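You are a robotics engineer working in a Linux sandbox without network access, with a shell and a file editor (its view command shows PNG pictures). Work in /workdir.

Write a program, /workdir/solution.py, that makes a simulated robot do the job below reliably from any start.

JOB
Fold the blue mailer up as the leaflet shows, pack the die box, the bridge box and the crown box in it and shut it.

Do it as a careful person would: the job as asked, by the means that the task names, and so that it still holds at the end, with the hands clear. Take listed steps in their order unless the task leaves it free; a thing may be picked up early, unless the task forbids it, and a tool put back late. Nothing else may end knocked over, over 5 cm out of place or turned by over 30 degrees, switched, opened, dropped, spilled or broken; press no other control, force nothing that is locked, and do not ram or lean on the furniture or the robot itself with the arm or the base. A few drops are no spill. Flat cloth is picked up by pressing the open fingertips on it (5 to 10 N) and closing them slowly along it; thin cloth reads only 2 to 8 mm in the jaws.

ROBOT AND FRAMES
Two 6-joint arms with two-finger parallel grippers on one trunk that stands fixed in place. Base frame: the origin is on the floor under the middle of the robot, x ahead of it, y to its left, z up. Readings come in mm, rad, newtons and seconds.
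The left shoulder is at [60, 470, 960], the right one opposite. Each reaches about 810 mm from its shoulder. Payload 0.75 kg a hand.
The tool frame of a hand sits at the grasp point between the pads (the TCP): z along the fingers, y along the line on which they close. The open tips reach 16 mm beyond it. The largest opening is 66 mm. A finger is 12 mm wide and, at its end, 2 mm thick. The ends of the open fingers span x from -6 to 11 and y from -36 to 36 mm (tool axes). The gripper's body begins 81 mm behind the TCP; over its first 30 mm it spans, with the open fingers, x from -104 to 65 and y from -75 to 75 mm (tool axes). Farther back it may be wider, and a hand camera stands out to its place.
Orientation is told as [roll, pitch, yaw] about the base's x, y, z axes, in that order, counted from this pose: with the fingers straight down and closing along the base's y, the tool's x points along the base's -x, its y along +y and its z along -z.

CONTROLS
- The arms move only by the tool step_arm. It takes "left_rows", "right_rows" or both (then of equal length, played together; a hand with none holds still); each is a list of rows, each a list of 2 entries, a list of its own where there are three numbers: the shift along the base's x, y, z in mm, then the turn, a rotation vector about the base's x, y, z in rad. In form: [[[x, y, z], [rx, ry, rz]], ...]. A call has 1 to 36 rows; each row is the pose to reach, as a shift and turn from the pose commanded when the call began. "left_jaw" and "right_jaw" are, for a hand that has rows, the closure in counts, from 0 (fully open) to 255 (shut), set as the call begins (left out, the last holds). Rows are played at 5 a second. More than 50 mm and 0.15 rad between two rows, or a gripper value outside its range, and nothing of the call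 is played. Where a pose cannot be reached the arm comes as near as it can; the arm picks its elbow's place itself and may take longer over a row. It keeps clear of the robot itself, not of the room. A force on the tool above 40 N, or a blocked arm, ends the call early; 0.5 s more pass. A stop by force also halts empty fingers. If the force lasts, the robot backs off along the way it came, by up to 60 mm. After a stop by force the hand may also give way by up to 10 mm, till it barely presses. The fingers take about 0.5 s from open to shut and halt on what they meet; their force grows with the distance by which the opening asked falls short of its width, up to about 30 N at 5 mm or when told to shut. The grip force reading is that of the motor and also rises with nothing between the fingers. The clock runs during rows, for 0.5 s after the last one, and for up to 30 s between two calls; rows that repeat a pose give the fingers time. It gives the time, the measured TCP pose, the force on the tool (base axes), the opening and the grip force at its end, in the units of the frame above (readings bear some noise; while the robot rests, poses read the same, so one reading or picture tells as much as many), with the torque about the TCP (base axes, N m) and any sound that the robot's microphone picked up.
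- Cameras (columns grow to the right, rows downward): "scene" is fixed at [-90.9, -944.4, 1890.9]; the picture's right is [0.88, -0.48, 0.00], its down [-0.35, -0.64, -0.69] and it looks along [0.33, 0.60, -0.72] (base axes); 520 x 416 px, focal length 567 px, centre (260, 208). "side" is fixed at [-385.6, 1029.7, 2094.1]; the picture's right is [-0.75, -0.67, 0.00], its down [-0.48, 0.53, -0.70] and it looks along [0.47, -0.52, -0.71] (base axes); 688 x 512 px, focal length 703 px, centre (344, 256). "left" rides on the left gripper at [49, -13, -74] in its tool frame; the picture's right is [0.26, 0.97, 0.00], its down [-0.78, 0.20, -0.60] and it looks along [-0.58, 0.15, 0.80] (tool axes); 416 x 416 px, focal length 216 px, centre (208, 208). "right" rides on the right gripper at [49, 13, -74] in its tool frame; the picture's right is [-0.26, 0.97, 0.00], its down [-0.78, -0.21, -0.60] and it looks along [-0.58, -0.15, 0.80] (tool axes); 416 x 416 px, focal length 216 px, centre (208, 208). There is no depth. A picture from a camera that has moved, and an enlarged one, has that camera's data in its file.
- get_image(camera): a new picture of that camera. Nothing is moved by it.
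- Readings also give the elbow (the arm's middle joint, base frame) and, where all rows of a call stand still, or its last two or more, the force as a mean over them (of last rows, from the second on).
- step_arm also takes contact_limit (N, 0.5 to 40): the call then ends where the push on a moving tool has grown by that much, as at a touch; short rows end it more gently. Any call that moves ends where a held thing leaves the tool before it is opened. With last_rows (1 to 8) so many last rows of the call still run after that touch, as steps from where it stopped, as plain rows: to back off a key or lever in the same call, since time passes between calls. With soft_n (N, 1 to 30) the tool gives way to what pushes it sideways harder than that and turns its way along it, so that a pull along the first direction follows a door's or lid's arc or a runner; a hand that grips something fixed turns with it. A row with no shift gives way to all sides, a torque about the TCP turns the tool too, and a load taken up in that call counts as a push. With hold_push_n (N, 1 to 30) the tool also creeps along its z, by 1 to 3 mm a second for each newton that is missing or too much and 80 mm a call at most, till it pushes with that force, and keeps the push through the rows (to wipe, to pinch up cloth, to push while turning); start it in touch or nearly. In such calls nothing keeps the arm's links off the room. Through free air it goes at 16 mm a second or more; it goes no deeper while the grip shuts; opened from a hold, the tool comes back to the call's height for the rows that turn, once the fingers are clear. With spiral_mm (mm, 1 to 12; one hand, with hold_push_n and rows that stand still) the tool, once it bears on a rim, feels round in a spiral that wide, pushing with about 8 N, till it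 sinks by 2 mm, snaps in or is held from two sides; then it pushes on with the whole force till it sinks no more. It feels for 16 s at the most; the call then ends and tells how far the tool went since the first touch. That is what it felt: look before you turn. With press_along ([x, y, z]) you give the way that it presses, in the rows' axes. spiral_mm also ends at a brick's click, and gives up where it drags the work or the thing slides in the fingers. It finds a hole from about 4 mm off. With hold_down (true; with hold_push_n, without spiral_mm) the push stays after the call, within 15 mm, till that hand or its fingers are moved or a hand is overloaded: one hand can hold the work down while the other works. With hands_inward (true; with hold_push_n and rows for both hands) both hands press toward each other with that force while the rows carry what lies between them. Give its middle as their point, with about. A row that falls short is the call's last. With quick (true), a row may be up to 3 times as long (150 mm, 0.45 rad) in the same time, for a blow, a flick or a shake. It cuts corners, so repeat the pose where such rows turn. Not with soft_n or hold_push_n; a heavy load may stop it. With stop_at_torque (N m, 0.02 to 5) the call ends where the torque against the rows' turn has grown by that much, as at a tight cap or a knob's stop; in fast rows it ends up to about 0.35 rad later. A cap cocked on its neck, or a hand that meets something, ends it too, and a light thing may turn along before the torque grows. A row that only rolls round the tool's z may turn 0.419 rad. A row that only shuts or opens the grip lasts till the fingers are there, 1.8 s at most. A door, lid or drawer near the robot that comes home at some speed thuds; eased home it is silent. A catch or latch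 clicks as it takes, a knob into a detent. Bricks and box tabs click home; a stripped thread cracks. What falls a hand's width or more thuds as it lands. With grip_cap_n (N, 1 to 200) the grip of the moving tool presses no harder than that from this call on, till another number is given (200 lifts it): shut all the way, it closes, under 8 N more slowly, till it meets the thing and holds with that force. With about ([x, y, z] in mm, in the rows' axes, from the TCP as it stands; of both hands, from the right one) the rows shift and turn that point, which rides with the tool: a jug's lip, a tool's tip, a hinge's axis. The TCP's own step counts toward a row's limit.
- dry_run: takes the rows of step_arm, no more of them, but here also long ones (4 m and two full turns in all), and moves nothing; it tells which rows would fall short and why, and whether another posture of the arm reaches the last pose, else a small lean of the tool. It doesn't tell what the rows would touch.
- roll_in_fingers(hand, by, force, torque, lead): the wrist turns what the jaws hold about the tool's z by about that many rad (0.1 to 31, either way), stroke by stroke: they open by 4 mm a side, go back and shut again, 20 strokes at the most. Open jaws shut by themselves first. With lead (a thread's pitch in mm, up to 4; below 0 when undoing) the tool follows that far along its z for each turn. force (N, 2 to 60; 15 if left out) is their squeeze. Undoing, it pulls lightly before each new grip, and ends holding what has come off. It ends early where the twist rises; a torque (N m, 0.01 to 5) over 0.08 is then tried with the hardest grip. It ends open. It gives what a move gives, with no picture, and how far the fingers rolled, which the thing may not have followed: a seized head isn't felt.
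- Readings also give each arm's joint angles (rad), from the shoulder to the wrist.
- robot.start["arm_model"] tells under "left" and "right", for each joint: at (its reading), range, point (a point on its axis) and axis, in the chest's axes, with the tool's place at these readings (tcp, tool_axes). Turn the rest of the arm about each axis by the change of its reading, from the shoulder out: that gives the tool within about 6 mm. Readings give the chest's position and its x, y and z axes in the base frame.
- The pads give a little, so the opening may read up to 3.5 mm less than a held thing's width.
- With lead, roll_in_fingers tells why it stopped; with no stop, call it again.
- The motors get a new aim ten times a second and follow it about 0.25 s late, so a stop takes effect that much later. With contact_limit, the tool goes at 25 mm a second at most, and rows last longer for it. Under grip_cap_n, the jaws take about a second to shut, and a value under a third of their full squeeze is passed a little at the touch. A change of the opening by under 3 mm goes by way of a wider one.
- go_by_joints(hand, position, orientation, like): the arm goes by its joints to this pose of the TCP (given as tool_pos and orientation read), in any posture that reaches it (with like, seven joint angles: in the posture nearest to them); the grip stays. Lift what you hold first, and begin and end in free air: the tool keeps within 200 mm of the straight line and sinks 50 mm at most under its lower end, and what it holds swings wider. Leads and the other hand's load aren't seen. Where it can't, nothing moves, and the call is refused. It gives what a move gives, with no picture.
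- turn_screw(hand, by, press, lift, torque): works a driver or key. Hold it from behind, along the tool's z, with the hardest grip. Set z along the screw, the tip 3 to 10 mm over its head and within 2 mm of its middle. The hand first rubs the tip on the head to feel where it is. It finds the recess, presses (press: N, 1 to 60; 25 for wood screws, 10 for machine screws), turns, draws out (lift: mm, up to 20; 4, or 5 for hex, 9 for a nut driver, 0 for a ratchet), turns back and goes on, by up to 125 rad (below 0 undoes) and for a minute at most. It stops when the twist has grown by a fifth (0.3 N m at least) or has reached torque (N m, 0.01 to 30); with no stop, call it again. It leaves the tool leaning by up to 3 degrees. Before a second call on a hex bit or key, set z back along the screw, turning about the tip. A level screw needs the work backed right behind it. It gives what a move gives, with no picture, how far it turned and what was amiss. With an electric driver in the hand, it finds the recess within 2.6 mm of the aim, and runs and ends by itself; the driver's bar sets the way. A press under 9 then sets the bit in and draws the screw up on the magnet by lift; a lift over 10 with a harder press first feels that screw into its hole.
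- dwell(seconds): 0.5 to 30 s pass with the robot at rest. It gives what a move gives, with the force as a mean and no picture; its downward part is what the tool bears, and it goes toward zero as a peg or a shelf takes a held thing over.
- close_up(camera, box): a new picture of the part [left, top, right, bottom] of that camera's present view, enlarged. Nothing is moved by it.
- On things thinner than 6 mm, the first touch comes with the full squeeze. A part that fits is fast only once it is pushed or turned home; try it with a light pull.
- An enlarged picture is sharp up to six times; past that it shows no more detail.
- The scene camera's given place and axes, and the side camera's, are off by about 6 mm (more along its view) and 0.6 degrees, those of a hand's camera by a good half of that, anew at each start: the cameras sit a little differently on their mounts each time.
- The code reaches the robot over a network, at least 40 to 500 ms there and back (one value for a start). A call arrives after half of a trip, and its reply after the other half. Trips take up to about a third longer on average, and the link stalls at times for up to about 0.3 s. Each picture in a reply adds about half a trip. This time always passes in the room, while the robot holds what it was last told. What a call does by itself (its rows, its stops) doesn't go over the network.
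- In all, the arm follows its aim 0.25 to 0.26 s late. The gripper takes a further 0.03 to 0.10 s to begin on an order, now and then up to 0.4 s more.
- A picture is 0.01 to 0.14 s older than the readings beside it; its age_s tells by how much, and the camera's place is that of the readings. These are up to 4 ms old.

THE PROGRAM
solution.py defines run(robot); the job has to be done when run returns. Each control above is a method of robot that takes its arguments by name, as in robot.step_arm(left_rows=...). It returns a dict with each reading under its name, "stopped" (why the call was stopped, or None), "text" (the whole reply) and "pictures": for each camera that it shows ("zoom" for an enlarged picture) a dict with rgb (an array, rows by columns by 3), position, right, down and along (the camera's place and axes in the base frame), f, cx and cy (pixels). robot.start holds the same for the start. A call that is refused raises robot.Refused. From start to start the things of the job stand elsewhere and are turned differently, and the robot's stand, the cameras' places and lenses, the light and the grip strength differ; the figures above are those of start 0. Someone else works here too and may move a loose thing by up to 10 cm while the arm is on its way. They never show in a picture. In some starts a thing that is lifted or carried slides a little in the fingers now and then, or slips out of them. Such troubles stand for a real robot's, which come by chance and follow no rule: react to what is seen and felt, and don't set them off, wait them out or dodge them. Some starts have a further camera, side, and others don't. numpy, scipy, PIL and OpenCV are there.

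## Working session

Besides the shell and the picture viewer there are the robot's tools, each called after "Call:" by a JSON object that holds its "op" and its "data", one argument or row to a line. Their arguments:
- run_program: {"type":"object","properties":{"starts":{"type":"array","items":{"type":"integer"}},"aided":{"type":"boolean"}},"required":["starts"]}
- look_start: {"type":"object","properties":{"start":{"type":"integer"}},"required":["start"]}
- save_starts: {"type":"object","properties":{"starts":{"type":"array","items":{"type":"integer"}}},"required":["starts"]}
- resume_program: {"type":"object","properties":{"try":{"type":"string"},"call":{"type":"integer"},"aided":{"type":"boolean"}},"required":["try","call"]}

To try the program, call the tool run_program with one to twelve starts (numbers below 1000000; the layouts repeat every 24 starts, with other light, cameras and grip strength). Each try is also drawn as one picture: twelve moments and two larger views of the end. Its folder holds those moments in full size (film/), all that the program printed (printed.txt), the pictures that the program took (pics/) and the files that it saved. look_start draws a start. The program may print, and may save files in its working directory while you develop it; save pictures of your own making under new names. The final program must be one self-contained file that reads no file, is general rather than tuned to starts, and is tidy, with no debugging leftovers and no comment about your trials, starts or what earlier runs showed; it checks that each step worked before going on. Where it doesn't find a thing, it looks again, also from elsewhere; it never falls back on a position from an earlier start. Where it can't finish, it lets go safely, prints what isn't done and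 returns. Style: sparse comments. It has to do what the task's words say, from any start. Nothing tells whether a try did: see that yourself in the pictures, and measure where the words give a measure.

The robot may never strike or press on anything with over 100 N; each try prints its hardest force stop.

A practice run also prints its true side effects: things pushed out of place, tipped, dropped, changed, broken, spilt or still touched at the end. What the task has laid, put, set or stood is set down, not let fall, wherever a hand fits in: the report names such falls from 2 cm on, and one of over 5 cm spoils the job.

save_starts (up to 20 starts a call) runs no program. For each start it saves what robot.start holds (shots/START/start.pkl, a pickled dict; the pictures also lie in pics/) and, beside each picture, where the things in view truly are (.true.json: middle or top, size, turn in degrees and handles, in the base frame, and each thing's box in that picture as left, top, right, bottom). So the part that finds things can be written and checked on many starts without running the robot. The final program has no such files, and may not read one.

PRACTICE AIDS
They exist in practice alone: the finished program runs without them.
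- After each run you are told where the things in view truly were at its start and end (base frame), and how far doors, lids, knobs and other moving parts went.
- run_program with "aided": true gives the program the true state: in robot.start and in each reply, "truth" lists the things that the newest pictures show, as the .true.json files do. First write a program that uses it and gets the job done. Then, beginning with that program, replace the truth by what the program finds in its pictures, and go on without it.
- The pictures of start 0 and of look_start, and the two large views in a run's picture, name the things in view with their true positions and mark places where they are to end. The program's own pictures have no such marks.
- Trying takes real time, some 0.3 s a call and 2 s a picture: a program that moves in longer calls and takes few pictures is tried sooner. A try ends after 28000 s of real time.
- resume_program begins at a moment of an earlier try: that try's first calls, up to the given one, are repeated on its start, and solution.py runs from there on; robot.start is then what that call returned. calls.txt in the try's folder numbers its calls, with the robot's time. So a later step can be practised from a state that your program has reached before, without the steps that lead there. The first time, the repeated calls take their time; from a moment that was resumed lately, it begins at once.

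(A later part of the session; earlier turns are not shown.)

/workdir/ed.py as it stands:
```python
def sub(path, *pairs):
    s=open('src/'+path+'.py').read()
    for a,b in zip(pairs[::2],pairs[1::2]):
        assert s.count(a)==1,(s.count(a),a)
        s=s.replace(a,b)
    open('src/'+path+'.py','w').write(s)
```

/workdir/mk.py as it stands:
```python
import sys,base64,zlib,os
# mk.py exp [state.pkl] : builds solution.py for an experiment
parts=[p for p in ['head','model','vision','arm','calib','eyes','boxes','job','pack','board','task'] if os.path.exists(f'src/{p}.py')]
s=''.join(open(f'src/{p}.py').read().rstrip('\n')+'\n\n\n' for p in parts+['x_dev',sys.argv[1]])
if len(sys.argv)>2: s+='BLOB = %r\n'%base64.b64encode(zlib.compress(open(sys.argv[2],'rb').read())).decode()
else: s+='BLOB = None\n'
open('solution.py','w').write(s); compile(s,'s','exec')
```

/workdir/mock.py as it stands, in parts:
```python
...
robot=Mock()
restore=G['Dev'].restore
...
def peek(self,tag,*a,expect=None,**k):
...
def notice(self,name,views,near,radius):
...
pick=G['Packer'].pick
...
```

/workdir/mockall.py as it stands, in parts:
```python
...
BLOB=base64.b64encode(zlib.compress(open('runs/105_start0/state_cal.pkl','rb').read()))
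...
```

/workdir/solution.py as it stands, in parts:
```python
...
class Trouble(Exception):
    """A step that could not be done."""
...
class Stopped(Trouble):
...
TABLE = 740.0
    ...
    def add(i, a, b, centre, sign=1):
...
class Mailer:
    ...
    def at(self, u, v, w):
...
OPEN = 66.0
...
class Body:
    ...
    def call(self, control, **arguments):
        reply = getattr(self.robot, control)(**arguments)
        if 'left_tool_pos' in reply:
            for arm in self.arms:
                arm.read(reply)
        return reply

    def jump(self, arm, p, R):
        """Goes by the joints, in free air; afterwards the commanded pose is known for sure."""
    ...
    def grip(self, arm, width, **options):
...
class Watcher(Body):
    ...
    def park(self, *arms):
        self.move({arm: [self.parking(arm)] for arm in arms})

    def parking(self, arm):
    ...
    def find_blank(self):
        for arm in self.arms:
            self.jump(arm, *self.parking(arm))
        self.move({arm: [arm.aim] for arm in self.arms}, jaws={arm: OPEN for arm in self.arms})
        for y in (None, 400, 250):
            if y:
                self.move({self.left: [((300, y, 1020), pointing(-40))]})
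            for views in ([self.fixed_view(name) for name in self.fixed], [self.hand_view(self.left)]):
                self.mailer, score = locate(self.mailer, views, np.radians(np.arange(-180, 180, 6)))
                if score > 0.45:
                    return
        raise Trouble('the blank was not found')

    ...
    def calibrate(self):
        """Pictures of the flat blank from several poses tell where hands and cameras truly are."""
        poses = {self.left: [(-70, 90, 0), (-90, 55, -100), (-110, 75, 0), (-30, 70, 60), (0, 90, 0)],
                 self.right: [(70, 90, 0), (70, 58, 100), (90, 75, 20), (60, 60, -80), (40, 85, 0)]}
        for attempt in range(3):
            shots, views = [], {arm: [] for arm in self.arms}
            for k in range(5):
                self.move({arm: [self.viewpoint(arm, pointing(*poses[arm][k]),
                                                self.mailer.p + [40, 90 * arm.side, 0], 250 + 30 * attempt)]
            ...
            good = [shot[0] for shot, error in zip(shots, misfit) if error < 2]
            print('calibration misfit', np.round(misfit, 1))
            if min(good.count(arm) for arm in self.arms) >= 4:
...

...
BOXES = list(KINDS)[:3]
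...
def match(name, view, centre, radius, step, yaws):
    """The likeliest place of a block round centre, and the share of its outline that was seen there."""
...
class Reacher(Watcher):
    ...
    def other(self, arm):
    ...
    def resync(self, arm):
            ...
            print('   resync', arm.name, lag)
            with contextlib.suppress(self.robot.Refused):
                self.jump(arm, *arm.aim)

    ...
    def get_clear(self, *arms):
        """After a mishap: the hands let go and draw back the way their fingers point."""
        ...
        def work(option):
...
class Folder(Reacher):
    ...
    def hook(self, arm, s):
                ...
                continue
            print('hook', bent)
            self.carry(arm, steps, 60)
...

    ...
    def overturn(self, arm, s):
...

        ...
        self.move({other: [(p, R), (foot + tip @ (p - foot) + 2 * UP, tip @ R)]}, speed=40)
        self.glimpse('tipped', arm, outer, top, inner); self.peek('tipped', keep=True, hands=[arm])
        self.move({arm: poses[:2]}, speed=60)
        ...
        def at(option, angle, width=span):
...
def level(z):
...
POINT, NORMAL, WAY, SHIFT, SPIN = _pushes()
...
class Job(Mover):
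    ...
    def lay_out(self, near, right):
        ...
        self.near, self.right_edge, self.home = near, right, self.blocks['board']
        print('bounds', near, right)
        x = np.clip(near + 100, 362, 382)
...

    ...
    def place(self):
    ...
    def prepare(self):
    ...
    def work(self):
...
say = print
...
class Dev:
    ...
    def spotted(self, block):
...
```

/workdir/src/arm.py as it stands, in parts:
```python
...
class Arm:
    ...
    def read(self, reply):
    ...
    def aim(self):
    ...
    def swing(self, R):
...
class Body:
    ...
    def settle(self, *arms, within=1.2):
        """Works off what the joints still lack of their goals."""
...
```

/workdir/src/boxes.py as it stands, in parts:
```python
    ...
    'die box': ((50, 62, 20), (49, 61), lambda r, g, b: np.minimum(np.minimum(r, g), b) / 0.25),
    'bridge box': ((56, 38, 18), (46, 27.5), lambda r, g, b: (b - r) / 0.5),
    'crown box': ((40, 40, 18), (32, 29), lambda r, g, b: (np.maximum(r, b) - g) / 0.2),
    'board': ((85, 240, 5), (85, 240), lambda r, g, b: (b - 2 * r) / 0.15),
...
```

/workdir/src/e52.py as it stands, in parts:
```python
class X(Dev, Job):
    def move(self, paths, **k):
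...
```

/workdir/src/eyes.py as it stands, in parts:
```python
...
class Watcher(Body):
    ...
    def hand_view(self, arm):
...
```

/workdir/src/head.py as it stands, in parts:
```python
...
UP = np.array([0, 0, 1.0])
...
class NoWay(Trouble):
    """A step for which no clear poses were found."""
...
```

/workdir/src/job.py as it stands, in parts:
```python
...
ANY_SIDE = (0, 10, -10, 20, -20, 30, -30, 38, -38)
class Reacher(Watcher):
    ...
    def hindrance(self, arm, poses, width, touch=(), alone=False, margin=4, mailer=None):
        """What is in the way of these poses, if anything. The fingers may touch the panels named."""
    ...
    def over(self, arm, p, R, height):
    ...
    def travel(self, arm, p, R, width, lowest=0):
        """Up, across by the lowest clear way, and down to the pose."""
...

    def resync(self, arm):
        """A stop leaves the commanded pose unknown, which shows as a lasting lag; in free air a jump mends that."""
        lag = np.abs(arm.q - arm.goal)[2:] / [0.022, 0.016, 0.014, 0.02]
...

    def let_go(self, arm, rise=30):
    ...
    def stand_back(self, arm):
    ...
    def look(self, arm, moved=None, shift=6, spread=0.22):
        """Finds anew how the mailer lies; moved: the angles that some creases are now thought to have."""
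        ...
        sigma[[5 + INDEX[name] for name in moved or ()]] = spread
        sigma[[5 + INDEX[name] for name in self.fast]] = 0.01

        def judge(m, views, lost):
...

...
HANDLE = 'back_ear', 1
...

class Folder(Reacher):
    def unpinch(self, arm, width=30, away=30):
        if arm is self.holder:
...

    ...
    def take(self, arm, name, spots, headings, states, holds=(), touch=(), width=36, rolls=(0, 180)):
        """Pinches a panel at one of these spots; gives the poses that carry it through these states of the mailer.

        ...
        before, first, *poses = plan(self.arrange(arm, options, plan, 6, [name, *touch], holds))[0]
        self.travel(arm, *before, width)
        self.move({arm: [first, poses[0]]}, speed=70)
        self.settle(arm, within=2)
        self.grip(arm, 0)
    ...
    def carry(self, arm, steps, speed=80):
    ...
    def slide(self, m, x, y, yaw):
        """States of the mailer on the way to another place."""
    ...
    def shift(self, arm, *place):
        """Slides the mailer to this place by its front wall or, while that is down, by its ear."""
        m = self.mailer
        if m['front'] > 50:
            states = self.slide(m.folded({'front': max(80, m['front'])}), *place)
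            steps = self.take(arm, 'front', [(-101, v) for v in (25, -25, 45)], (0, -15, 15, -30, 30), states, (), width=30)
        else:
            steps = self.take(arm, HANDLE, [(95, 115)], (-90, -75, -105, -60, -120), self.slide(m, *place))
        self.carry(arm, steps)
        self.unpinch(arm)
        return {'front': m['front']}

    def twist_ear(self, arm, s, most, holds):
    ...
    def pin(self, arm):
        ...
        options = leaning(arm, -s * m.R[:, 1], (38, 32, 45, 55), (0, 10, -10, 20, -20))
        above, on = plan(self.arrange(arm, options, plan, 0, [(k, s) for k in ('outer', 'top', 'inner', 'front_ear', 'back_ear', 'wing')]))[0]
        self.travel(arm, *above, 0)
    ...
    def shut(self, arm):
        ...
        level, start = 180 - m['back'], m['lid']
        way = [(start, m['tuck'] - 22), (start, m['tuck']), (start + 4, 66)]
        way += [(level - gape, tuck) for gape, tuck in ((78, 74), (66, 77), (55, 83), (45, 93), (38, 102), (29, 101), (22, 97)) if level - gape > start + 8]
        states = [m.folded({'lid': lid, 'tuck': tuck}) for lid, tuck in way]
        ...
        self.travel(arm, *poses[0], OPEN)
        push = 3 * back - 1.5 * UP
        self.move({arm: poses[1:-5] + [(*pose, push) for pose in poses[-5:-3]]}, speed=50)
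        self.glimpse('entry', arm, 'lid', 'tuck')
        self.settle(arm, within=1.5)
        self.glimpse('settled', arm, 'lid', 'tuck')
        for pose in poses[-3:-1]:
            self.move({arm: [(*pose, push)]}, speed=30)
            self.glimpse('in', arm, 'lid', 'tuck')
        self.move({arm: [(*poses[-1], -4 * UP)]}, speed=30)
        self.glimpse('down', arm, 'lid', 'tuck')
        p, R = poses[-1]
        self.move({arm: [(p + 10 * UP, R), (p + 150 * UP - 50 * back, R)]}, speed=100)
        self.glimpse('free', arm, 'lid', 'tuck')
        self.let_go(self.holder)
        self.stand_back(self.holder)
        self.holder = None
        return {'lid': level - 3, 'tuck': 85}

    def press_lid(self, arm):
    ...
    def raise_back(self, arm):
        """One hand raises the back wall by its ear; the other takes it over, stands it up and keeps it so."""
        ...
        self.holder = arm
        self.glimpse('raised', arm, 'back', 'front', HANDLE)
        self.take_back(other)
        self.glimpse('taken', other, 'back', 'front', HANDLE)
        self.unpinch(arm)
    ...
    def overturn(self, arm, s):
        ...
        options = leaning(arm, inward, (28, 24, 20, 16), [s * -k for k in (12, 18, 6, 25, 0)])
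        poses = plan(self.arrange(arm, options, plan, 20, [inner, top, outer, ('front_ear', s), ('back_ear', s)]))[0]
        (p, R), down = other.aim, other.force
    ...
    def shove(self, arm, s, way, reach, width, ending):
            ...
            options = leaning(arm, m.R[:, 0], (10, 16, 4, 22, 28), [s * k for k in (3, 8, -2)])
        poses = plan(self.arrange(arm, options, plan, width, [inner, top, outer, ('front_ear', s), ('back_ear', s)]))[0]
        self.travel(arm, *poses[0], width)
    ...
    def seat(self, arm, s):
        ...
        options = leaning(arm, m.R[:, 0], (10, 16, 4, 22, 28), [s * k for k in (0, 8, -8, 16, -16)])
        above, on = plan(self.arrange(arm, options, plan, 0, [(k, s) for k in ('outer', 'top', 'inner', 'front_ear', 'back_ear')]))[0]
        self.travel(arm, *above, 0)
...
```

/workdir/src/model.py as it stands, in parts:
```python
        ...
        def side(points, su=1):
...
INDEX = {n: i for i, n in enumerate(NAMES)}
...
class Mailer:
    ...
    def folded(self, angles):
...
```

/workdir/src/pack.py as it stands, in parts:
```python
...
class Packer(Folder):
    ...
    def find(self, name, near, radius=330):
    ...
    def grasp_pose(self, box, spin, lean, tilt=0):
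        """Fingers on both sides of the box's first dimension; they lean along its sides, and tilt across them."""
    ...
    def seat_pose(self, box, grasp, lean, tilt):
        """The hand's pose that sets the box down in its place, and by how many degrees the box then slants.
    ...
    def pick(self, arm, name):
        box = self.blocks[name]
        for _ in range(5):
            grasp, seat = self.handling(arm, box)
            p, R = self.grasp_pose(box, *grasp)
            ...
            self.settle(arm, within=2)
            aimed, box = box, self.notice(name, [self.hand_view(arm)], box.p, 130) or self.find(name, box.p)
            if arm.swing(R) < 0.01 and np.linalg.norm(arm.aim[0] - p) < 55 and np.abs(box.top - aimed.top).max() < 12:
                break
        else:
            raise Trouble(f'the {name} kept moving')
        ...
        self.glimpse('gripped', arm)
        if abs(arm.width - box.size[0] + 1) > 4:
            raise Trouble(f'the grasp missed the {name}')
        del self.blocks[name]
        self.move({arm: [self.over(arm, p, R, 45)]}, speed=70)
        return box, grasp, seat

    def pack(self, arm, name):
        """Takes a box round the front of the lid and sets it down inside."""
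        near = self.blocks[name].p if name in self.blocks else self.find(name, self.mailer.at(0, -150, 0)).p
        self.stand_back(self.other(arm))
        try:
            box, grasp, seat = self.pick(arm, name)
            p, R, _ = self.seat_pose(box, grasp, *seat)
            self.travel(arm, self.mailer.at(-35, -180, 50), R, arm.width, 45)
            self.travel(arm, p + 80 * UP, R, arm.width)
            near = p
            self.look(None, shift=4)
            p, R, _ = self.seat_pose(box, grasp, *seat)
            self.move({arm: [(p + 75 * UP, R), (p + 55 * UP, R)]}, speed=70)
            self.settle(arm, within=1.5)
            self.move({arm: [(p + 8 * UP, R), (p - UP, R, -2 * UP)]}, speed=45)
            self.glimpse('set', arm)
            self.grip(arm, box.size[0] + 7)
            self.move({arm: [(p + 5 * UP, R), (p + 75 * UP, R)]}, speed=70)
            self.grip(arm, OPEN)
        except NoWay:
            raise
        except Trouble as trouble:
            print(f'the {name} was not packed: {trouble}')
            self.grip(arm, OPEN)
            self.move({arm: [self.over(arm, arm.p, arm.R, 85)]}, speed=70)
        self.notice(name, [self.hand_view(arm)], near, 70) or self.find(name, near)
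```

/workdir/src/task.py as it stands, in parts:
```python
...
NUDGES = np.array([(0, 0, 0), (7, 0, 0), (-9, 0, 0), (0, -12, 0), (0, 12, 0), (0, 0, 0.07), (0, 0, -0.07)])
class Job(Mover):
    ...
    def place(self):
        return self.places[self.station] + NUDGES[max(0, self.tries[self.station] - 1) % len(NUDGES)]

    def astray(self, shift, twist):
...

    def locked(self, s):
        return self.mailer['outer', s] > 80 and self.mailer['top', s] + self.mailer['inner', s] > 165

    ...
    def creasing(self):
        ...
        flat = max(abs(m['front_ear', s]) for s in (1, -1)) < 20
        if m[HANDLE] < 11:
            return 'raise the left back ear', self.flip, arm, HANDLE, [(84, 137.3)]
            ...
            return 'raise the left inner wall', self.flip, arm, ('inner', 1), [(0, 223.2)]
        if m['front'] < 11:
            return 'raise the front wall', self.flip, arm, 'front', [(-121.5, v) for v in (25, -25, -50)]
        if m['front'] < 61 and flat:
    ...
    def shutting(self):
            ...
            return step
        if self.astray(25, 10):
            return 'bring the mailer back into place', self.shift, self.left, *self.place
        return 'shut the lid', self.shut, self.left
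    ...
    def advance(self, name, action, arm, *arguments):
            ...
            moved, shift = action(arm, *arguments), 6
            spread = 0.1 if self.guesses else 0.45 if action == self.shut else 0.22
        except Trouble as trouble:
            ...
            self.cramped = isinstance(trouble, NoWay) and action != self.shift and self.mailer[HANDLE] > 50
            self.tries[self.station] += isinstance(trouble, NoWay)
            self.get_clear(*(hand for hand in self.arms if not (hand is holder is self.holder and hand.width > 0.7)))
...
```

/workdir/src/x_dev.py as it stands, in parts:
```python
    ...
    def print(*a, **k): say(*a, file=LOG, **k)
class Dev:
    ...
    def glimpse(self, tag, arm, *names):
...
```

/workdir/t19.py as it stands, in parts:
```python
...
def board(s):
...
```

```bash
cd /workdir && python - <<'EOF'
import glob,re,numpy as np
for f in sorted(glob.glob('runs/108_*/log.txt')+glob.glob('runs/109_*/log.txt')+glob.glob('runs/110_*/log.txt')):
    log=open(f).read(); out=[]
    for n in ('die box','bridge box','crown box'):
        s=re.findall(r'spot %s \[ *([-\d.]+) +([-\d.]+) +(\d+)'%n,log); s=np.array(s,float)
        d=[round(float(np.linalg.norm(a[:2]-b[:2]))) for a,b in zip(s,s[1:]) if b[2]!=743 and np.linalg.norm(a[:2]-b[:2])>8]
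        out.append(d)
    print(f.split('/')[1], 'pushed' if 'board aside' in log else '', out, 'lost' , len(re.findall(r' 0\.0\d ',log)), re.findall(r'was not packed: (.*)',log)[:1])
EOF
```

```text
108_start12  [[], [], []] lost 0 []
108_start8  [[], [], []] lost 0 []
109_start0 pushed [[], [], []] lost 0 []
109_start1 pushed [[], [], []] lost 6 []
109_start14 pushed [[52], [34], [16]] lost 0 []
109_start15 pushed [[42], [29], [16]] lost 0 []
109_start19 pushed [[], [], []] lost 1 []
109_start21 pushed [[], [], []] lost 6 []
109_start3 pushed [[], [], []] lost 0 []
109_start6 pushed [[118], [62], [24]] lost 1 ['a move was cut short: stopped in row 2 (right hand): the held thing left the tool; the commanded pose is now the measured one']
109_start7 pushed [[], [], []] lost 0 []
109_start8  [[], [], []] lost 0 []
110_start0 pushed [[], [], []] lost 1 []
110_start1 pushed [[19], [22], [27]] lost 0 ['the bridge box kept moving']
110_start19 pushed [[140], [143], [172]] lost 0 []
110_start21 pushed [[62], [88], [142]] lost 0 []
110_start26 pushed [[9], [23], [36]] lost 0 []
110_start28  [[], [], []] lost 0 ['the die box kept moving']
110_start29  [[], [], []] lost 0 []
110_start3 pushed [[], [], []] lost 1 []
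110_start33  [[], [], []] lost 0 []
110_start7 pushed [[44], [78], [112]] lost 8 []
```

```bash
cd /workdir && cat src/board.py; cat mockall.py | head -60
```

```text
# ---------------------------------------------------------------- the board
# Places on the table are complex numbers here.
def flat(p):
    return p[..., 0] + 1j * p[..., 1]


def level(z):
    return np.array([z.real, z.imag, 0])


def _pushes(spread=95.0):
    """How the board goes before a fingertip that sticks to its edge, in its own axes and for ever longer ways.

    Gives the point touched, the edge's inward normal, the fingertip's way, and the board's shift and turn."""
    edges = [(normal * (1j * offset - depth), normal, normal * np.exp(1j * np.radians(slant)))
             for axis, depth, offsets in ((1, 42.5, range(-100, 101, 20)), (1j, 120, (-24, 0, 24)))
             for normal in (axis, -axis) for offset in offsets for slant in range(-36, 37, 12)]
    point, normal, way = np.array(edges).T
    shift, spin, steps = 0, 0, []
    for length in range(2, 121, 2):
        lever = point * np.exp(1j * spin)
        rate = (lever.conj() * way).imag / (spread ** 2 + abs(lever) ** 2)
        drift = way - 1j * lever * rate
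        sticks = abs(np.angle(drift * (normal * np.exp(1j * spin)).conj())) < np.radians(24)
        shift, spin = shift + np.where(sticks, 2 * drift, 1e4), spin + 2 * rate
        if length % 10 == 0:
            steps.append((point, normal, way * length, shift, spin))
    point, normal, way, shift, spin = np.transpose(steps, (1, 2, 0))[:, abs(steps[0][3]) < 1e3]
    return point, normal, way, shift, spin.real


POINT, NORMAL, WAY, SHIFT, SPIN = _pushes()
RIM = np.r_[[x + 1j * y for x in (-42.5, 42.5) for y in np.linspace(-120, 120, 11)], 120j, -120j]


def clearance(*mailers):
    """A function that tells how far places are from these mailers, seen from above; below zero inside them."""
    free = np.ones((500, 500), np.uint8)
    for m in mailers:
        for R, p, outline in zip(*m.frames(), OUTLINE):
            cv2.fillConvexPoly(free, np.round((p + outline @ R[:, :2].T)[:, :2] / 2 + [0, 250]).astype(np.int32), 0)
    distance = 2 * (cv2.distanceTransform(free, cv2.DIST_L2, 5) - cv2.distanceTransform(1 - free, cv2.DIST_L2, 5))
    return lambda z: distance[np.clip(z.imag / 2 + 250.5, 0, 499).astype(int), np.clip(z.real / 2 + 0.5, 0, 499).astype(int)]


def rim(z, yaw):
    return z[..., None] + np.exp(1j * yaw)[..., None] * RIM


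class Mover(Packer):
    def inland(self, z):
        """How far places are from the table's near and right edges."""
        return np.minimum(z.real - self.near, z.imag - self.right_edge)

    def can_touch(self, z, normal, overhang):
        """Whether a hand gets to these places without leaning over the board by more than overhang degrees."""
        reached = False
        for arm in self.arms:
            back = flat(arm.shoulder) - z
            lean = np.interp(abs(back), (585, 640, 725), (0, 14, 40))
            reached = reached | (abs(back) < 725) & (lean * (back * normal.conj()).real < overhang * abs(back))
        return reached & (self.inland(z) > 9)

    def routes(self, fault):
        """The first pushes of those series of up to three that best mend this fault of the board's place, best first."""
        board, gap = self.blocks['board'], clearance(self.mailer)
        overhang = 8 if self.riders() else 28

        def room(z, yaw):
            edge = rim(z, yaw)
            leaflet = np.maximum(682 - edge.real, np.minimum(-35 - edge.imag, 770 - edge.real))
            return np.minimum(np.minimum(gap(edge) - 6, leaflet).min(-1), self.inland(z) - 36)

        z, yaw, first, spent = np.array([flat(board.p)]), np.array([board.yaw]), None, np.zeros(1)
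        least, found = min(0, room(z, yaw)[0]), []
        for _ in range(3):
            z, yaw = z[:, None, None], yaw[:, None, None]
            axes = np.exp(1j * yaw)
            touch, z, yaw = z + axes * POINT, z + axes * SHIFT, yaw + SPIN
            good = self.can_touch(touch, axes * NORMAL, overhang) & self.can_touch(touch + axes * WAY, axes * NORMAL, overhang)
            good &= gap(touch) > 22
            good[good] = room(z[good], yaw[good]) >= least
            before, *push = np.nonzero(good := np.logical_and.accumulate(good, -1))
            z, yaw = z[good], yaw[good]
            first = np.column_stack(push) if first is None else first[before]
            spent = spent[before] + 5 + abs(WAY[tuple(push)]) / 30 + 8 * abs(SPIN[tuple(push)])
            cost = spent + fault(z, yaw)
            order = np.argsort(cost)
            found += [(cost[k], tuple(first[k])) for k in order[:400]]
            cells = np.round(np.column_stack([z.real / 20, z.imag / 20, yaw / 0.15])[order])
            kept = order[np.sort(np.unique(cells, axis=0, return_index=True)[1])[:200]]
            z, yaw, first, spent = z[kept], yaw[kept], first[kept], spent[kept]
        return list(dict.fromkeys(push for _, push in sorted(found)))

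    def pusher(self, push):
        """An arm and the poses of its shut hand for this push: before the edge, at it, and at the end."""
        board = self.blocks['board']
        point, normal, way = (board.R @ level(z[push]) for z in (POINT, NORMAL, WAY))
        for dip, arm, aside, roll in itertools.product(range(85, 40, -5), self.arms[::-1], (0, 20, -20), (0, 45, -45, 90, -90)):
            R = pointing(bearing(board.p + point + way / 2 - arm.shoulder) + aside, dip, roll)
            p = board.p + point + sole(R) + 0.5 * UP
            if arm.room([(p, R), (p + way, R)]) < 0.04:
                continue
            while finger_gap(board.top, p, R, 0) < 0.5:
                p = p - normal
            poses = [(p - 9 * normal, R), (p, R), (p + way, R)]
            if not (self.hindrance(arm, poses[:2], 0, ['board'], alone=True, margin=2)
                    or self.hindrance(arm, poses[2:], 0, list(self.blocks), alone=True)):
                return arm, poses

    def push_board(self, _, fault):
        """Slides the board, with what stands on it, by one push."""
        for push in self.routes(fault)[:60]:
            if found := self.pusher(push):
                break
        else:
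            raise Trouble('the board cannot be pushed')
        arm, ((before, R), (touch, _), (end, _)) = found
        board, force = self.blocks['board'], 1.5 * unit(end - touch)
        self.travel(self.other(arm), *self.parking(self.other(arm)), OPEN)
        self.travel(arm, before + 9 * UP, R, 0, 50)
        self.settle(arm)
        self.move({arm: [(before, R, -UP)]}, speed=30)
        self.done.add('board moved')
        for p in np.linspace(touch, end, 2 + int(abs(WAY[push]) / 35))[1:]:
            self.move({arm: [(p, R, force - UP)]}, speed=45)
            self.settle(arm, within=4)
            self.glimpse('push', arm)
        self.move({arm: [(arm.p - 6 * force + 4 * UP, R), self.over(arm, end - 10 * force, R, 70)]}, speed=70)
        self.travel(arm, *self.parking(arm), OPEN)
        print('   push', arm.name, POINT[push], np.round(WAY[push]), 'from', board.p[:2], np.degrees(board.yaw).round(), 'expect',
              (board.p + board.R @ level(SHIFT[push]))[:2], np.degrees(board.yaw + SPIN[push]).round())
        self.note_board(board.p, board.R @ level(SHIFT[push]), SPIN[push])
        self.follow_board(35 + abs(WAY[push]) / 2)

    def riders(self):
        return [box for name, box in self.blocks.items() if name in BOXES and self.blocks['board'].gap(box.p[None]) < 0]

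    def note_board(self, pivot, shift, spin):
        for block in self.riders() + [self.blocks['board']]:
            self.blocks[block.name] = Block(block.name, pivot + shift + turn(spin * UP) @ (block.p - pivot), block.yaw + spin)

    def follow_board(self, radius):
        """Finds the board by the boxes on it, if it can: over the table's edge its outline is lost against the floor."""
        riders, seen = self.riders(), {}
        if len(riders) < 2:
            return self.find('board', self.blocks['board'].p, radius)
        for k, views in enumerate(self.sights(self.blocks['board'].p)):
            seen.update({box: found for box in riders if (found := spot(box.name, views, box.p, radius))})
            if k and len(seen) > 1:
                old, new = (flat(np.array([box.p for box in boxes])) for boxes in (seen, seen.values()))
                spin = np.angle(((new - new.mean()) * (old - old.mean()).conj()).sum())
                self.note_board(level(old.mean()), level(new.mean() - old.mean()), spin)
                return self.spotted(self.blocks['board'])
        raise Trouble('the boxes on the board were not found')

    def displaced(self, z, yaw):
        """By how much the board is farther from where it was found than it should end."""
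        return np.maximum(0, abs(z - flat(self.home.p)) - 18) + np.maximum(0, np.degrees(abs(yaw - self.home.yaw)) - 10)

    def awkward(self, blanks):
        """A measure of how much the board hinders these blanks, or keeps its boxes from the right hand."""
        board, gap, shoulder = self.blocks['board'], clearance(*blanks), flat(self.right.shoulder)
        seats = [flat((self.blocks[name].p - board.p) @ board.R) for name in BOXES if name in self.blocks]

        def fault(z, yaw):
            total = np.maximum(0, 14 - gap(rim(z, yaw)).min(-1))
            for seat in seats:
                away = (z - shoulder) * np.exp(-1j * yaw) + seat
                wrist = np.hypot(np.maximum(0, abs(away.real) - 15), np.maximum(0, abs(away.imag) - 125))
                total = total + np.maximum(0, wrist - 585) / 2
            return total
        return fault
import sys
src_=open('mock.py').read().replace("G['run'](robot)\n","").replace("G['run'](robot)","")
exec(src_); L_=pickle.load(open('layouts.pkl','rb'))
import base64,zlib
BLOB=base64.b64encode(zlib.compress(open('runs/105_start0/state_cal.pkl','rb').read()))
for s in [int(a) for a in sys.argv[1:]] or range(24):
    robot.__init__(); b=G['X'].__new__(G['X']).restore(robot,BLOB); l=L_[s]; b.peek=lambda *a,**k:0
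    for a in b.arms: a.offset=a.offset*float(os.environ.get('OFF',0)); a.restart(a.tool(a.q))
    b.mailer=G['Mailer'](*l['mailer'][:2],np.radians(l['mailer'][2]))
    b.blocks={k:G['Block'](k,(*c,740 if k=='board' else 745),np.radians(y)) for k,(c,y) in l['blocks'].items()}
    buf=io.StringIO()
    with contextlib.redirect_stdout(buf):
        try:
            b.lay_out(*l['bounds'][::2]); exec(os.environ.get('X','')); b.work(); res='ok'
        except Exception as e:
            res=repr(e)
            if not isinstance(e,G['Trouble']): import traceback; traceback.print_exc()
    t=buf.getvalue(); open(f'mock{s}.txt','w').write(t)
    last='';w={}
    for line in t.split('\n'):
        if line[:1].isalpha(): last=line
        if 'MOCK' in line: w.setdefault(last[:28],set()).add(' '.join(line.split()[3:7])[:30])
    [w.pop(k,0) for k in ('shut the lid','lock the left side','lock the right side','bring the mailer to the boxe')]
    print(s,res,round(robot.t),{k:n for k,n in b.tries.items() if (n>1 or 'board' in k) and 'inner' not in k and 'let go' not in k and 'steady' not in k},{k:list(v)[:2] for k,v in w.items()},flush=True)
```

```bash
cd /workdir && cat > ed1.py <<'EOF'
from ed import sub
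sub('boxes', "(b - r) / 0.5)", "(b - r) / 0.3)", "(np.maximum(r, b) - g) / 0.2)", "(np.maximum(r, b) - g) / 0.14)")
sub('pack', """        box = self.blocks[name]
        for _ in range(5):
""", """        box, seen = self.blocks[name], True
        for _ in range(5):
""", """            aimed, box = box, self.notice(name, [self.hand_view(arm)], box.p, 130) or self.find(name, box.p)
            if arm.swing(R) < 0.01 and np.linalg.norm(arm.aim[0] - p) < 55 and np.abs(box.top - aimed.top).max() < 12:
                break
""", """            aimed, searched, seen = box, not seen, self.notice(name, [self.hand_view(arm)], box.p, 130)
            if searched and not seen:
                break
            box = seen or self.find(name, box.p)
            if seen and np.abs(box.top - aimed.top).max() < 12:
                break
""")
sub('job', """        sigma[[5 + INDEX[name] for name in self.fast]] = 0.01
""", """        sigma[[5 + INDEX[name] for name in self.fast]] = [0.04 if name in ('front', 'back') else 0.01 for name in self.fast]
""",
"""    def resync(self, arm):
""", """    def entry(self, arm, p, R, width):
        \"\"\"The nearest place back along the fingers that the hand can come straight down to.\"\"\"
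        for start in p - np.outer((0, 15, 30, 45), R[:, 2]):
            if not self.hindrance(arm, [self.over(arm, start, R, height) for height in range(0, 200, 12)], width, alone=True, margin=7):
                return start
        return p

    def resync(self, arm):
""",
"""        self.travel(arm, *before, width)
        self.move({arm: [first, poses[0]]}, speed=70)
""", """        start = self.entry(arm, *before, width)
        if np.linalg.norm(start - before[0]) > 1: print('     entry', round(np.linalg.norm(start - before[0])))
        self.travel(arm, start, before[1], width)
        self.move({arm: [first, poses[0]]}, speed=70)
""",
"""        \"\"\"Slides the mailer to this place by its front wall or, while that is down, by its ear.\"\"\"
        m = self.mailer
        if m['front'] > 50:
            states = self.slide(m.folded({'front': max(80, m['front'])}), *place)
            steps = self.take(arm, 'front', [(-101, v) for v in (25, -25, 45)], (0, -15, 15, -30, 30), states, (), width=30)
        else:
            steps = self.take(arm, HANDLE, [(95, 115)], (-90, -75, -105, -60, -120), self.slide(m, *place))
        self.carry(arm, steps)
        self.unpinch(arm)
        return {'front': m['front']}
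""", """        \"\"\"Slides the mailer to this place by its front wall or, failing that, by its ear or a locked side.\"\"\"
        m, holds = self.mailer, []
        if m['front'] > 50:
            holds.append((arm, 'front', [(-101, v) for v in (25, -25, 45)], (0, -15, 15, -30, 30), ()))
        if m['outer', 1] < 60:
            holds.append((arm, HANDLE, [(95, 115)], (-90, -75, -105, -60, -120, -135, -150), ()))
        for hand in self.arms:
            if m['outer', hand.side] > 80:
                holds.append((hand, ('outer', hand.side), [(u, 136 * hand.side) for u in (-15, -35)],
                              [-90 * hand.side + k for k in ANY_SIDE], side_parts(hand.side)))
        for hand, name, spots, headings, touch in holds:
            states = self.slide(m.folded({'front': max(80, m['front'])} if name == 'front' else {}), *place)
            with contextlib.suppress(NoWay):
                self.carry(hand, self.take(hand, name, spots, headings, states, (), touch, 30 if name == 'front' else 36))
                self.unpinch(hand)
                return {'front': m['front']}
        raise NoWay('no hand can get hold of the mailer')
""",
"""class Folder(Reacher):
""", """def side_parts(s):
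    return [(kind, s) for kind in ('outer', 'top', 'inner', 'front_ear', 'back_ear')]


class Folder(Reacher):
""",
"[(k, s) for k in ('outer', 'top', 'inner', 'front_ear', 'back_ear', 'wing')]", "[*side_parts(s), ('wing', s)]",
"[(k, s) for k in ('outer', 'top', 'inner', 'front_ear', 'back_ear')]))[0]", "side_parts(s)))[0]",
"20, [inner, top, outer, ('front_ear', s), ('back_ear', s)]))[0]", "20, side_parts(s)))[0]",
"width, [inner, top, outer, ('front_ear', s), ('back_ear', s)]))[0]", "width, side_parts(s)))[0]",
"""        self.glimpse('raised', arm, 'back', 'front', HANDLE)
""", """        self.glimpse('raised', arm, 'back', 'front', HANDLE)
        self.look(other, {'back': most, HANDLE: ear}, spread=0.1)
""",
"""        way = [(start, m['tuck'] - 22), (start, m['tuck']), (start + 4, 66)]
""", """        way = [(start, m['tuck'] - 22), (start, m['tuck']), (start + 4, max(66, m['tuck']))]
""",
"""        push = 3 * back - 1.5 * UP
        self.move({arm: poses[1:-5] + [(*pose, push) for pose in poses[-5:-3]]}, speed=50)
        self.glimpse('entry', arm, 'lid', 'tuck')
        self.settle(arm, within=1.5)
        self.glimpse('settled', arm, 'lid', 'tuck')
        for pose in poses[-3:-1]:
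            self.move({arm: [(*pose, push)]}, speed=30)
            self.glimpse('in', arm, 'lid', 'tuck')
        self.move({arm: [(*poses[-1], -4 * UP)]}, speed=30)
        self.glimpse('down', arm, 'lid', 'tuck')
        p, R = poses[-1]
        self.move({arm: [(p + 10 * UP, R), (p + 150 * UP - 50 * back, R)]}, speed=100)
        self.glimpse('free', arm, 'lid', 'tuck')
        self.let_go(self.holder)
        self.stand_back(self.holder)
        self.holder = None
        return {'lid': level - 3, 'tuck': 85}
""", """        for done, (pose, (lid, tuck)) in enumerate(zip(poses[1:], way[1:] + [(level, 0)]), 1):
            push = np.interp(level - lid, (0, 22, 38, 55), (0, 3, 2, 0)) * back - (1.5 if tuck else 4) * UP
            self.move({arm: [(*pose, push)]}, speed=40)
            self.glimpse('in', arm, 'lid', 'tuck', 'back')
            if 30 < level - lid < 70:
                self.settle(arm, within=2.5)
                self.glimpse('settled', arm, 'lid', 'tuck', 'back')
            if jammed := np.linalg.norm(arm.p - pose[0]) > 13:
                break
        # A lid that is not down is wedged between the fingers, and comes free only the way it went in.
        p, R = pose
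        self.move({arm: poses[done::-1] if jammed else [(p + 10 * UP, R), (p + 150 * UP - 50 * back, R)]}, speed=80)
        self.glimpse('free', arm, 'lid', 'tuck')
        self.let_go(self.holder)
        self.stand_back(self.holder)
        self.holder = None
        self.guesses = [{'lid': level - 1, 'tuck': 81}, {'lid': 48, 'tuck': 58}, {'lid': 25, 'tuck': 65}]
        return self.guesses[0]
""")
sub('task', "if m[HANDLE] < 11:", "if self.lies_low(HANDLE, 'raise the left back ear'):",
"        if m['front'] < 11:\n", "        if self.lies_low('front', 'raise the front wall'):\n",
"""    def locked(self, s):
""", """    def lies_low(self, name, step):
        \"\"\"Whether a panel is still too flat for a finger to get under its edge.\"\"\"
        return self.mailer[name] < (16 if self.tries[step] < 3 else 11)

    def locked(self, s):
""",
"NUDGES[max(0, self.tries[self.station] - 1) % len(NUDGES)]", "NUDGES[self.tries[self.station] % len(NUDGES)]",
"self.tries[self.station] += isinstance(trouble, NoWay)", "self.tries[self.station] += isinstance(trouble, NoWay) and (action == self.shift or not self.astray(7, 3))",
"""        if self.astray(25, 10):
""", """        if self.astray(25, 10) and self.tries['bring the mailer back into place'] < 2:
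""",
"spread = 0.1 if self.guesses else 0.45 if action == self.shut else 0.22", "spread = 0.1 if self.guesses and action != self.shut else 0.22")
EOF
python ed1.py && python mk.py e49 && python mockall.py 7 3 12 2>&1 | cut -c1-400; grep -B3 entry mock7.txt | grep -v '^  ' ; grep -c entry mock7.txt
```

```text
7 ok 853 {'push the board aside': 1, 'push the board back': 1} {'fold the front wall': ['hands 18 apart'], 'fold the right back ear': ['hands 20 apart']}
3 ok 973 {'push the board aside': 2, 'push the board back': 4} {'fold the front wall': ['hands 18 apart'], 'fold the right back ear': ['hands 20 apart']}
12 ok 803 {} {'fold the front wall': ['hands 18 apart']}
1
```

```bash
cd /workdir && grep -h -B8 "entry" mock7.txt mock3.txt mock12.txt | grep -e '^[a-z]' -e entry; grep -A12 '^fold the back wall' mock7.txt | cut -c1-200; cat mock.py | head -70
```

```text
move the blank between the hands
fold the back wall
     entry 30
move the blank between the hands
fold the back wall
     entry 30
fold the back wall
     entry 30
fold the back wall
       Counter({'q2-': 4, "finger ('front_ear', 1)": 2, 'q5-': 1, 'the table': 1, "body ('front_ear', 1)": 1, 'body front': 1})
       Counter({'q4-': 4, 'q2-': 4, 'q5-': 1, 'q5+': 1})
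     left z[-0.57, -0.14, -0.81]>[0.67, -0.14, -0.73] x[ 0.8 -0.1 -0.6] other at[ 15.  -62.    5.3] z[0.24, 0.73, -0.64] x[-0.2 -0.6 -0.8] gap 37
  look t 285
     right z[-0.1, 0.88, -0.46]>[-0.02, 0.88, -0.47] x[-0.2 -0.5 -0.9] other at[35.5 90.4 46.9] z[0.67, -0.14, -0.73] x[ 0.7 -0.1  0.7] gap 105
     entry 30
  look t 304
fold the left outer wall
     left z[0.0, -0.57, -0.82]>[0.0, -0.02, -1.0] x[-1. -0.  0.] other at[ 69.8 -74.   31.9] z[-0.18, 0.88, -0.44] x[-0.3 -0.5 -0.8] gap 36
hook 50
  look t 326
stand the back wall up
# kinematic mock: python mock.py  -> runs solution.py with a perfect robot; reports limits, keep-outs, hand clearances
import numpy as np, pickle, sys, os, io, contextlib
src=open('solution.py').read(); G={'__name__':'sol'}; exec(compile(src,'solution.py','exec'),G)
from scipy.spatial.transform import Rotation
turn=G['turn']; TD=G['TOOL_DOWN']
def hand_points(w):
    P=[]
    for s in (1,-1):
        for z in (0,10,20,35,50,68):
            for x in (-1,0,1):
                for y in (w/2+.1*z, w/2+2.2+.43*z): P.append((x*(5+.345*z),s*y,-z))
    for y in np.linspace(-78,78,7):
        for x in (-22,22):
            for z in (97,127): P.append((x,y,-z))
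    for y in (-20,20):
        for z in (82,110): P.append((62,y,-z))
        for z in (116,161):
            for x in (-58,-108): P.append((x,y,-z))
    for z in (160,200,240):
        for x in (-30,30):
            for y in (-30,30): P.append((x,y,-z))
    return np.array(P,float)
class Mock:
    class Refused(Exception): pass
    def __init__(s): s.start=pickle.load(open('shots/22/start.pkl','rb')); s.t=0; s.b=None; s.cmd={}; s.w={'left':66,'right':66}; s.said=set(); s.forced={}
    def warn(s,k,m):
        key=(k,s.b.calls)
        if key not in s.said: s.said.add(key); print('   MOCK call',s.b.calls+1,m)
    def q(s,arm,pose):
        return arm.joints(pose[0]+pose[1]@G['TIP'],pose[1])+arm.offset
    def check(s):
        pts={}
        for a in s.b.arms:
            q=a.goal if a.force.any() or s.forced.get(a.name) else s.q(a,s.cmd.get(a.name,a.sent)); p,R=a.pose(q); pts[a]=P=p+hand_points(s.w[a.name])@R.T
            if (q<a.LOW-.04).any() or (q>a.HIGH+.04).any(): s.warn('lim'+a.name,f'{a.name} joint limit {q.round(2)}')
            pr,Rr=a.tool(q); Pr=pr+(hand_points(66)+G['TIP'])@Rr.T
            if ((Pr[:,0]<205)&(Pr[:,2]<848)).any(): s.warn('plat'+a.name,f'{a.name} platform {p.round()}')
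            n=len(hand_points(0))-(7*4+12+12)
            if P[n:,2].min()<742: s.warn('tab'+a.name,f'{a.name} body on table {P[n:,2].min():.0f}')
            m=s.b.mailer; Rs,ps=m.frames()
            for i,name in enumerate(G['NAMES']):
                l=(P[n:]-ps[i])@Rs[i]
                if ((abs(l[:,2])<5)&G['_inside'](i,l[:,:2],5)).any(): s.warn('hit'+a.name+str(name),f'{a.name} body near {name}')
        d=np.linalg.norm(pts[s.b.left][:,None]-pts[s.b.right],axis=2).min()
        if d<22: s.warn('hands',f'hands {d:.0f} apart')
    def reply(s):
        r={'stopped':None,'text':'','t':s.t}
        for a in s.b.arms:
            q=s.q(a,s.cmd.get(a.name,a.sent)) if s.raw.get(a.name) else a.goal; k=-a.side; p,R=a.tool(q)
            r.update({a.name+'_joint angles':np.insert(q*[k,1,1,k,1,k],2,0),a.name+'_grip_width':s.w[a.name],a.name+'_tool_pos':p,a.name+'_orientation':Rotation.from_matrix(R@TD).as_euler('xyz'),a.name+'_ft_force':np.zeros(3),a.name+'_ft_torque':np.zeros(3),a.name+'_grasp_force':0})
        return r
    def step_arm(s,**k):
        s.raw={}; base={a.name:a.sent for a in s.b.arms}
        for n in s.w:
            if k.get('grip_cap_n',200)==14 and n+'_jaw' in k: s.w[n]=15+float(np.interp(k[n+'_jaw'],[0,40,80,160,200,240,255],[66,56,45,25,14,4,1.8]))
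            elif k.get(n+'_jaw')==255 and getattr(s,'size',0) and s.w[n]>60: s.w[n]=s.size-1; s.size=0
            elif n+'_jaw' in k: s.w[n]=float(np.interp(k[n+"_jaw"],[0,40,80,160,200,240,255],[66,56,45,25,14,4,1.8]))
        for i in range(max(len(k.get(n+'_rows',[])) for n in s.w)):
            for n in s.w:
                if n+'_rows' in k: d,r=k[n+'_rows'][i]; s.cmd[n]=(base[n][0]+d,turn(r)@base[n][1])
            s.check(); s.t+=.2
        s.forced={a.name:a.force.any() for a in s.b.arms}; s.t+=.8; return s.reply()
    def go_by_joints(s,hand,position,orientation,like):
        s.cmd[hand]=(np.array(position),Rotation.from_euler('xyz',orientation).as_matrix()@TD); s.raw={hand:1}; s.t+=3; return s.reply()
    def get_image(s,camera): return {}
    def dwell(s,seconds): s.raw={}; s.t+=seconds; return s.reply()
robot=Mock()
restore=G['Dev'].restore
def r2(self,rb,blob):
    restore(self,rb,blob); robot.b=self; robot.w={a.name:a.width for a in self.arms}; return self
```

```bash
cd /workdir && cat > ed2.py <<'EOF'
from ed import sub
s = open('src/pack.py').read()
i = s.index("        if abs(arm.width - box.size[0] + 1) > 4:")
s = s[:i] + '''        if abs(arm.width - box.size[0] + 1) > 4:
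            self.grip(arm, OPEN)
            raise Trouble(f'the grasp missed the {name}')
        del self.blocks[name]
        return box, grasp, seat

    def stow(self, arm, box, grasp, seat):
        """Carries the held box round the front of the lid and lowers it into its place."""
        self.move({arm: [self.over(arm, *arm.aim, 45)]}, speed=70)
        p, R, _ = self.seat_pose(box, grasp, *seat)
        self.travel(arm, self.mailer.at(-35, -180, 50), R, arm.width, 45)
        self.travel(arm, p + 80 * UP, R, arm.width)
        self.look(None, shift=4)
        aimed, (p, R, _) = p, self.seat_pose(box, grasp, *seat)
        if np.linalg.norm(p - aimed) > 15:
            raise Trouble('the mailer has moved')
        self.move({arm: [(p + 75 * UP, R), (p + 55 * UP, R)]}, speed=70)
        self.settle(arm, within=1.5)
        self.move({arm: [(p + 8 * UP, R), (p - UP, R, -2 * UP)]}, speed=45)
        self.glimpse('set', arm)

    def pack(self, arm, name):
        """Puts a box into the mailer, or back where it stood, and looks where it has got to."""
        if name not in self.blocks:
            self.find(name, self.mailer.at(0, -150, 0))
        self.stand_back(self.other(arm))
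        box, grasp, seat = self.pick(arm, name)
        try:
            self.stow(arm, box, grasp, seat)
        except Trouble as trouble:
            print(f'the {name} was not packed: {trouble}')
            if arm.width > box.size[0] - 6 and arm.p[2] > TABLE + 35:
                self.travel(arm, *self.grasp_pose(box, *grasp), arm.width, 45)
        self.grip(arm, box.size[0] + 7)
        p, R = arm.aim
        self.move({arm: [(p + 6 * UP, R), self.over(arm, p, R, 88)]}, speed=70)
        self.grip(arm, OPEN)
        if not self.notice(name, [self.hand_view(arm)], p, 70):
            self.find(name, p)
'''
open('src/pack.py', 'w').write(s)
sub('board', """                return self.spotted(self.blocks['board'])
""", """                self.spotted(self.blocks['board'])
                return self.blocks['board']
""", """        print('   push', arm.name, POINT[push], np.round(WAY[push]), 'from', board.p[:2], np.degrees(board.yaw).round(), 'expect',
              (board.p + board.R @ level(SHIFT[push]))[:2], np.degrees(board.yaw + SPIN[push]).round())
""", """        print('   push', arm.name, POINT[push], np.round(WAY[push]), 'from', board.p[:2], np.degrees(board.yaw).round(), 'expect', (board.p + board.R @ level(SHIFT[push]))[:2], np.degrees(board.yaw + SPIN[push]).round())
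""")
sub('arm', """        reply = getattr(self.robot, control)(**arguments)
""", """        try:
            reply = getattr(self.robot, control)(**arguments)
        except self.robot.Refused as refusal:
            raise Trouble(f'{control} was refused: {refusal}') from None
""")
sub('job', "contextlib.suppress(self.robot.Refused)", "contextlib.suppress(Trouble)", "print('hook', bent)", "print('   hook', bent)",
    "self.glimpse('tipped', arm, outer, top, inner); self.peek('tipped', keep=True, hands=[arm])", "self.glimpse('tipped', arm, outer, top, inner)")
sub('eyes', """            self.jump(arm, *self.parking(arm))
        self.move({arm: [arm.aim] for arm in self.arms}, jaws={arm: OPEN for arm in self.arms})
""", """            with contextlib.suppress(Trouble):
                self.jump(arm, *self.parking(arm))
        self.park(*self.arms)
""", """        self.move({arm: [self.parking(arm)] for arm in arms})
""", """        self.move({arm: [self.parking(arm)] for arm in arms}, jaws={arm: OPEN for arm in arms})
""", "print('calibration misfit'", "print('   calibration misfit'")
sub('task', "print('bounds'", "print('   bounds'", """        for arm in self.arms:
            self.stand_back(arm)
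""", """        self.done.add('board')

    def finish(self):
        \"\"\"Lets go, takes the hands away and tells what is left undone.\"\"\"
        for arm in self.arms:
            with contextlib.suppress(Trouble):
                self.get_clear(arm)
            with contextlib.suppress(Trouble):
                self.travel(arm, *self.parking(arm), OPEN)
        parts = {'left side': 'locking the left side', 'right side': 'locking the right side',
                 **{name: f'packing the {name}' for name in BOXES}, 'lid': 'shutting the lid'}
        if 'board moved' in self.done:
            parts['board'] = 'putting the board back'
        left = [words for part, words in parts.items() if part not in self.done]
        print('not done: ' + ', '.join(left) if left else 'the mailer is folded, packed and shut')


def run(robot):
    job = Job(robot)
    try:
        job.prepare()
        job.work()
    except Trouble as trouble:
        print(f'giving up: {trouble}')
    finally:
        job.finish()
""")
EOF
python ed2.py && cat > src/e49.py <<'EOF'
class X(Dev, Job): pass
def run(robot):
    import traceback, time
    b = X(robot) if BLOB is None else X.__new__(X).restore(robot, BLOB)
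    try:
        if BLOB is None: b.prepare()
        b.work(); say('DONE', b.calls, round(time.process_time()), {k: n for k, n in b.tries.items() if n > 1})
    except Exception as e:
        print(traceback.format_exc()); say('FAILED', b.calls, repr(e), {k: n for k, n in b.tries.items() if n > 1})
    b.finish()
EOF
cat > final.py <<'EOF'
# builds the final, self-contained solution.py
import re, sys, ast
parts = ['head', 'model', 'vision', 'arm', 'calib', 'eyes', 'boxes', 'job', 'pack', 'board', 'task']
s = '\n\n\n'.join(open(f'src/{p}.py').read().strip('\n') for p in parts) + '\n'
debug = re.compile(r"\s*(self\.(glimpse|peek|probe|probe_all|why|chosen|saw|spotted)\(|(if .*: )?print\(' )")
s = '\n'.join(l for l in s.split('\n') if not debug.match(l))
tree = ast.parse(s); open(sys.argv[1] if len(sys.argv) > 1 else 'solution.py', 'w').write(s)
names = [n.id for n in ast.walk(tree) if isinstance(n, ast.Name) and isinstance(n.ctx, ast.Load)] + [n.attr for n in ast.walk(tree) if isinstance(n, ast.Attribute) and isinstance(n.ctx, ast.Load)]
for n in ast.walk(tree):
    if isinstance(n, (ast.FunctionDef, ast.ClassDef)) and n.name not in names and n.name not in ('run', '__init__', '__getitem__', '__setitem__'): print('unused', n.name)
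    if isinstance(n, ast.FunctionDef):
        load = {k.id for k in ast.walk(n) if isinstance(k, ast.Name) and isinstance(k.ctx, ast.Load)}
        for k in {k.id for k in ast.walk(n) if isinstance(k, ast.Name) and isinstance(k.ctx, ast.Store)} | {a.arg for a in n.args.args}:
            if k not in load and k not in ('_', 'self'): print('unused in', n.name, k)
for n in tree.body:
    if isinstance(n, ast.Assign):
        for k in ast.walk(n):
            if isinstance(k, ast.Name) and isinstance(k.ctx, ast.Store) and k.id not in names: print('unused global', k.id)
defined = {n.name for n in ast.walk(tree) if isinstance(n, ast.FunctionDef)} | {n.attr for n in ast.walk(tree) if isinstance(n, ast.Attribute) and isinstance(n.ctx, ast.Store)}
print('undefined self.*', {n.attr for n in ast.walk(tree) if isinstance(n, ast.Attribute) and getattr(n.value, 'id', '') == 'self'} - defined)
print(len(s.split('\n')), 'lines, longest', max(map(len, s.split('\n'))))
EOF
python final.py final_try.py; python mk.py e49; sed -n 70,100p mock.py; python mockall.py 7 12 2>&1 | cut -c1-400
```

```text
unused on_plane
undefined self.* {'BEND', 'STIFFNESS', 'LOW', 'HIGH', 'FLANGE', 'FORE', 'HAND', 'UPPER'}
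2312 lines, longest 156
    restore(self,rb,blob); robot.b=self; robot.w={a.name:a.width for a in self.arms}; return self
G['Dev'].restore=r2
def peek(self,tag,*a,expect=None,**k):
    for n,v in (expect or {}).items(): self.mailer[n]=v
    print('  peek',tag,'t',round(robot.t))
G['Dev'].probing=False; G['Dev'].peek=peek; G['Dev'].store=lambda *a:None; G['Dev'].snap=lambda *a,**k:None
def look(self,arm,moved=None,*a,**k):
    self.mailer=self.mailer.folded(moved or {}); self.guesses=[]
    if arm: self.ease_off(self.other(arm)); self.overlook(arm)
    print('  look t',round(robot.t)); return self.mailer
G['Dev'].look=look
def notice(self,name,views,near,radius):
    if name not in self.blocks: self.blocks[name]=G['Block'](name,self.mailer.at(*G['SEATS'][name],1.5),self.mailer.yaw+np.pi/2)
    return self.blocks[name]
G['Dev'].notice=notice; G['Dev'].follow_board=lambda *a:None; G['Dev'].hand_view=G['Dev'].fixed_view=lambda *a:None
pick=G['Packer'].pick
def pk(self,arm,name):
    robot.size=self.blocks[name].size[0]
    try: return pick(self,arm,name)
    finally: robot.size=0
G['Packer'].pick=pk
G['run'](robot)
7 ok 847 {'push the board aside': 1, 'push the board back': 1} {'fold the front wall': ['hands 18 apart'], 'fold the right back ear': ['hands 20 apart']}
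12 ok 800 {} {'fold the front wall': ['hands 18 apart']}
```

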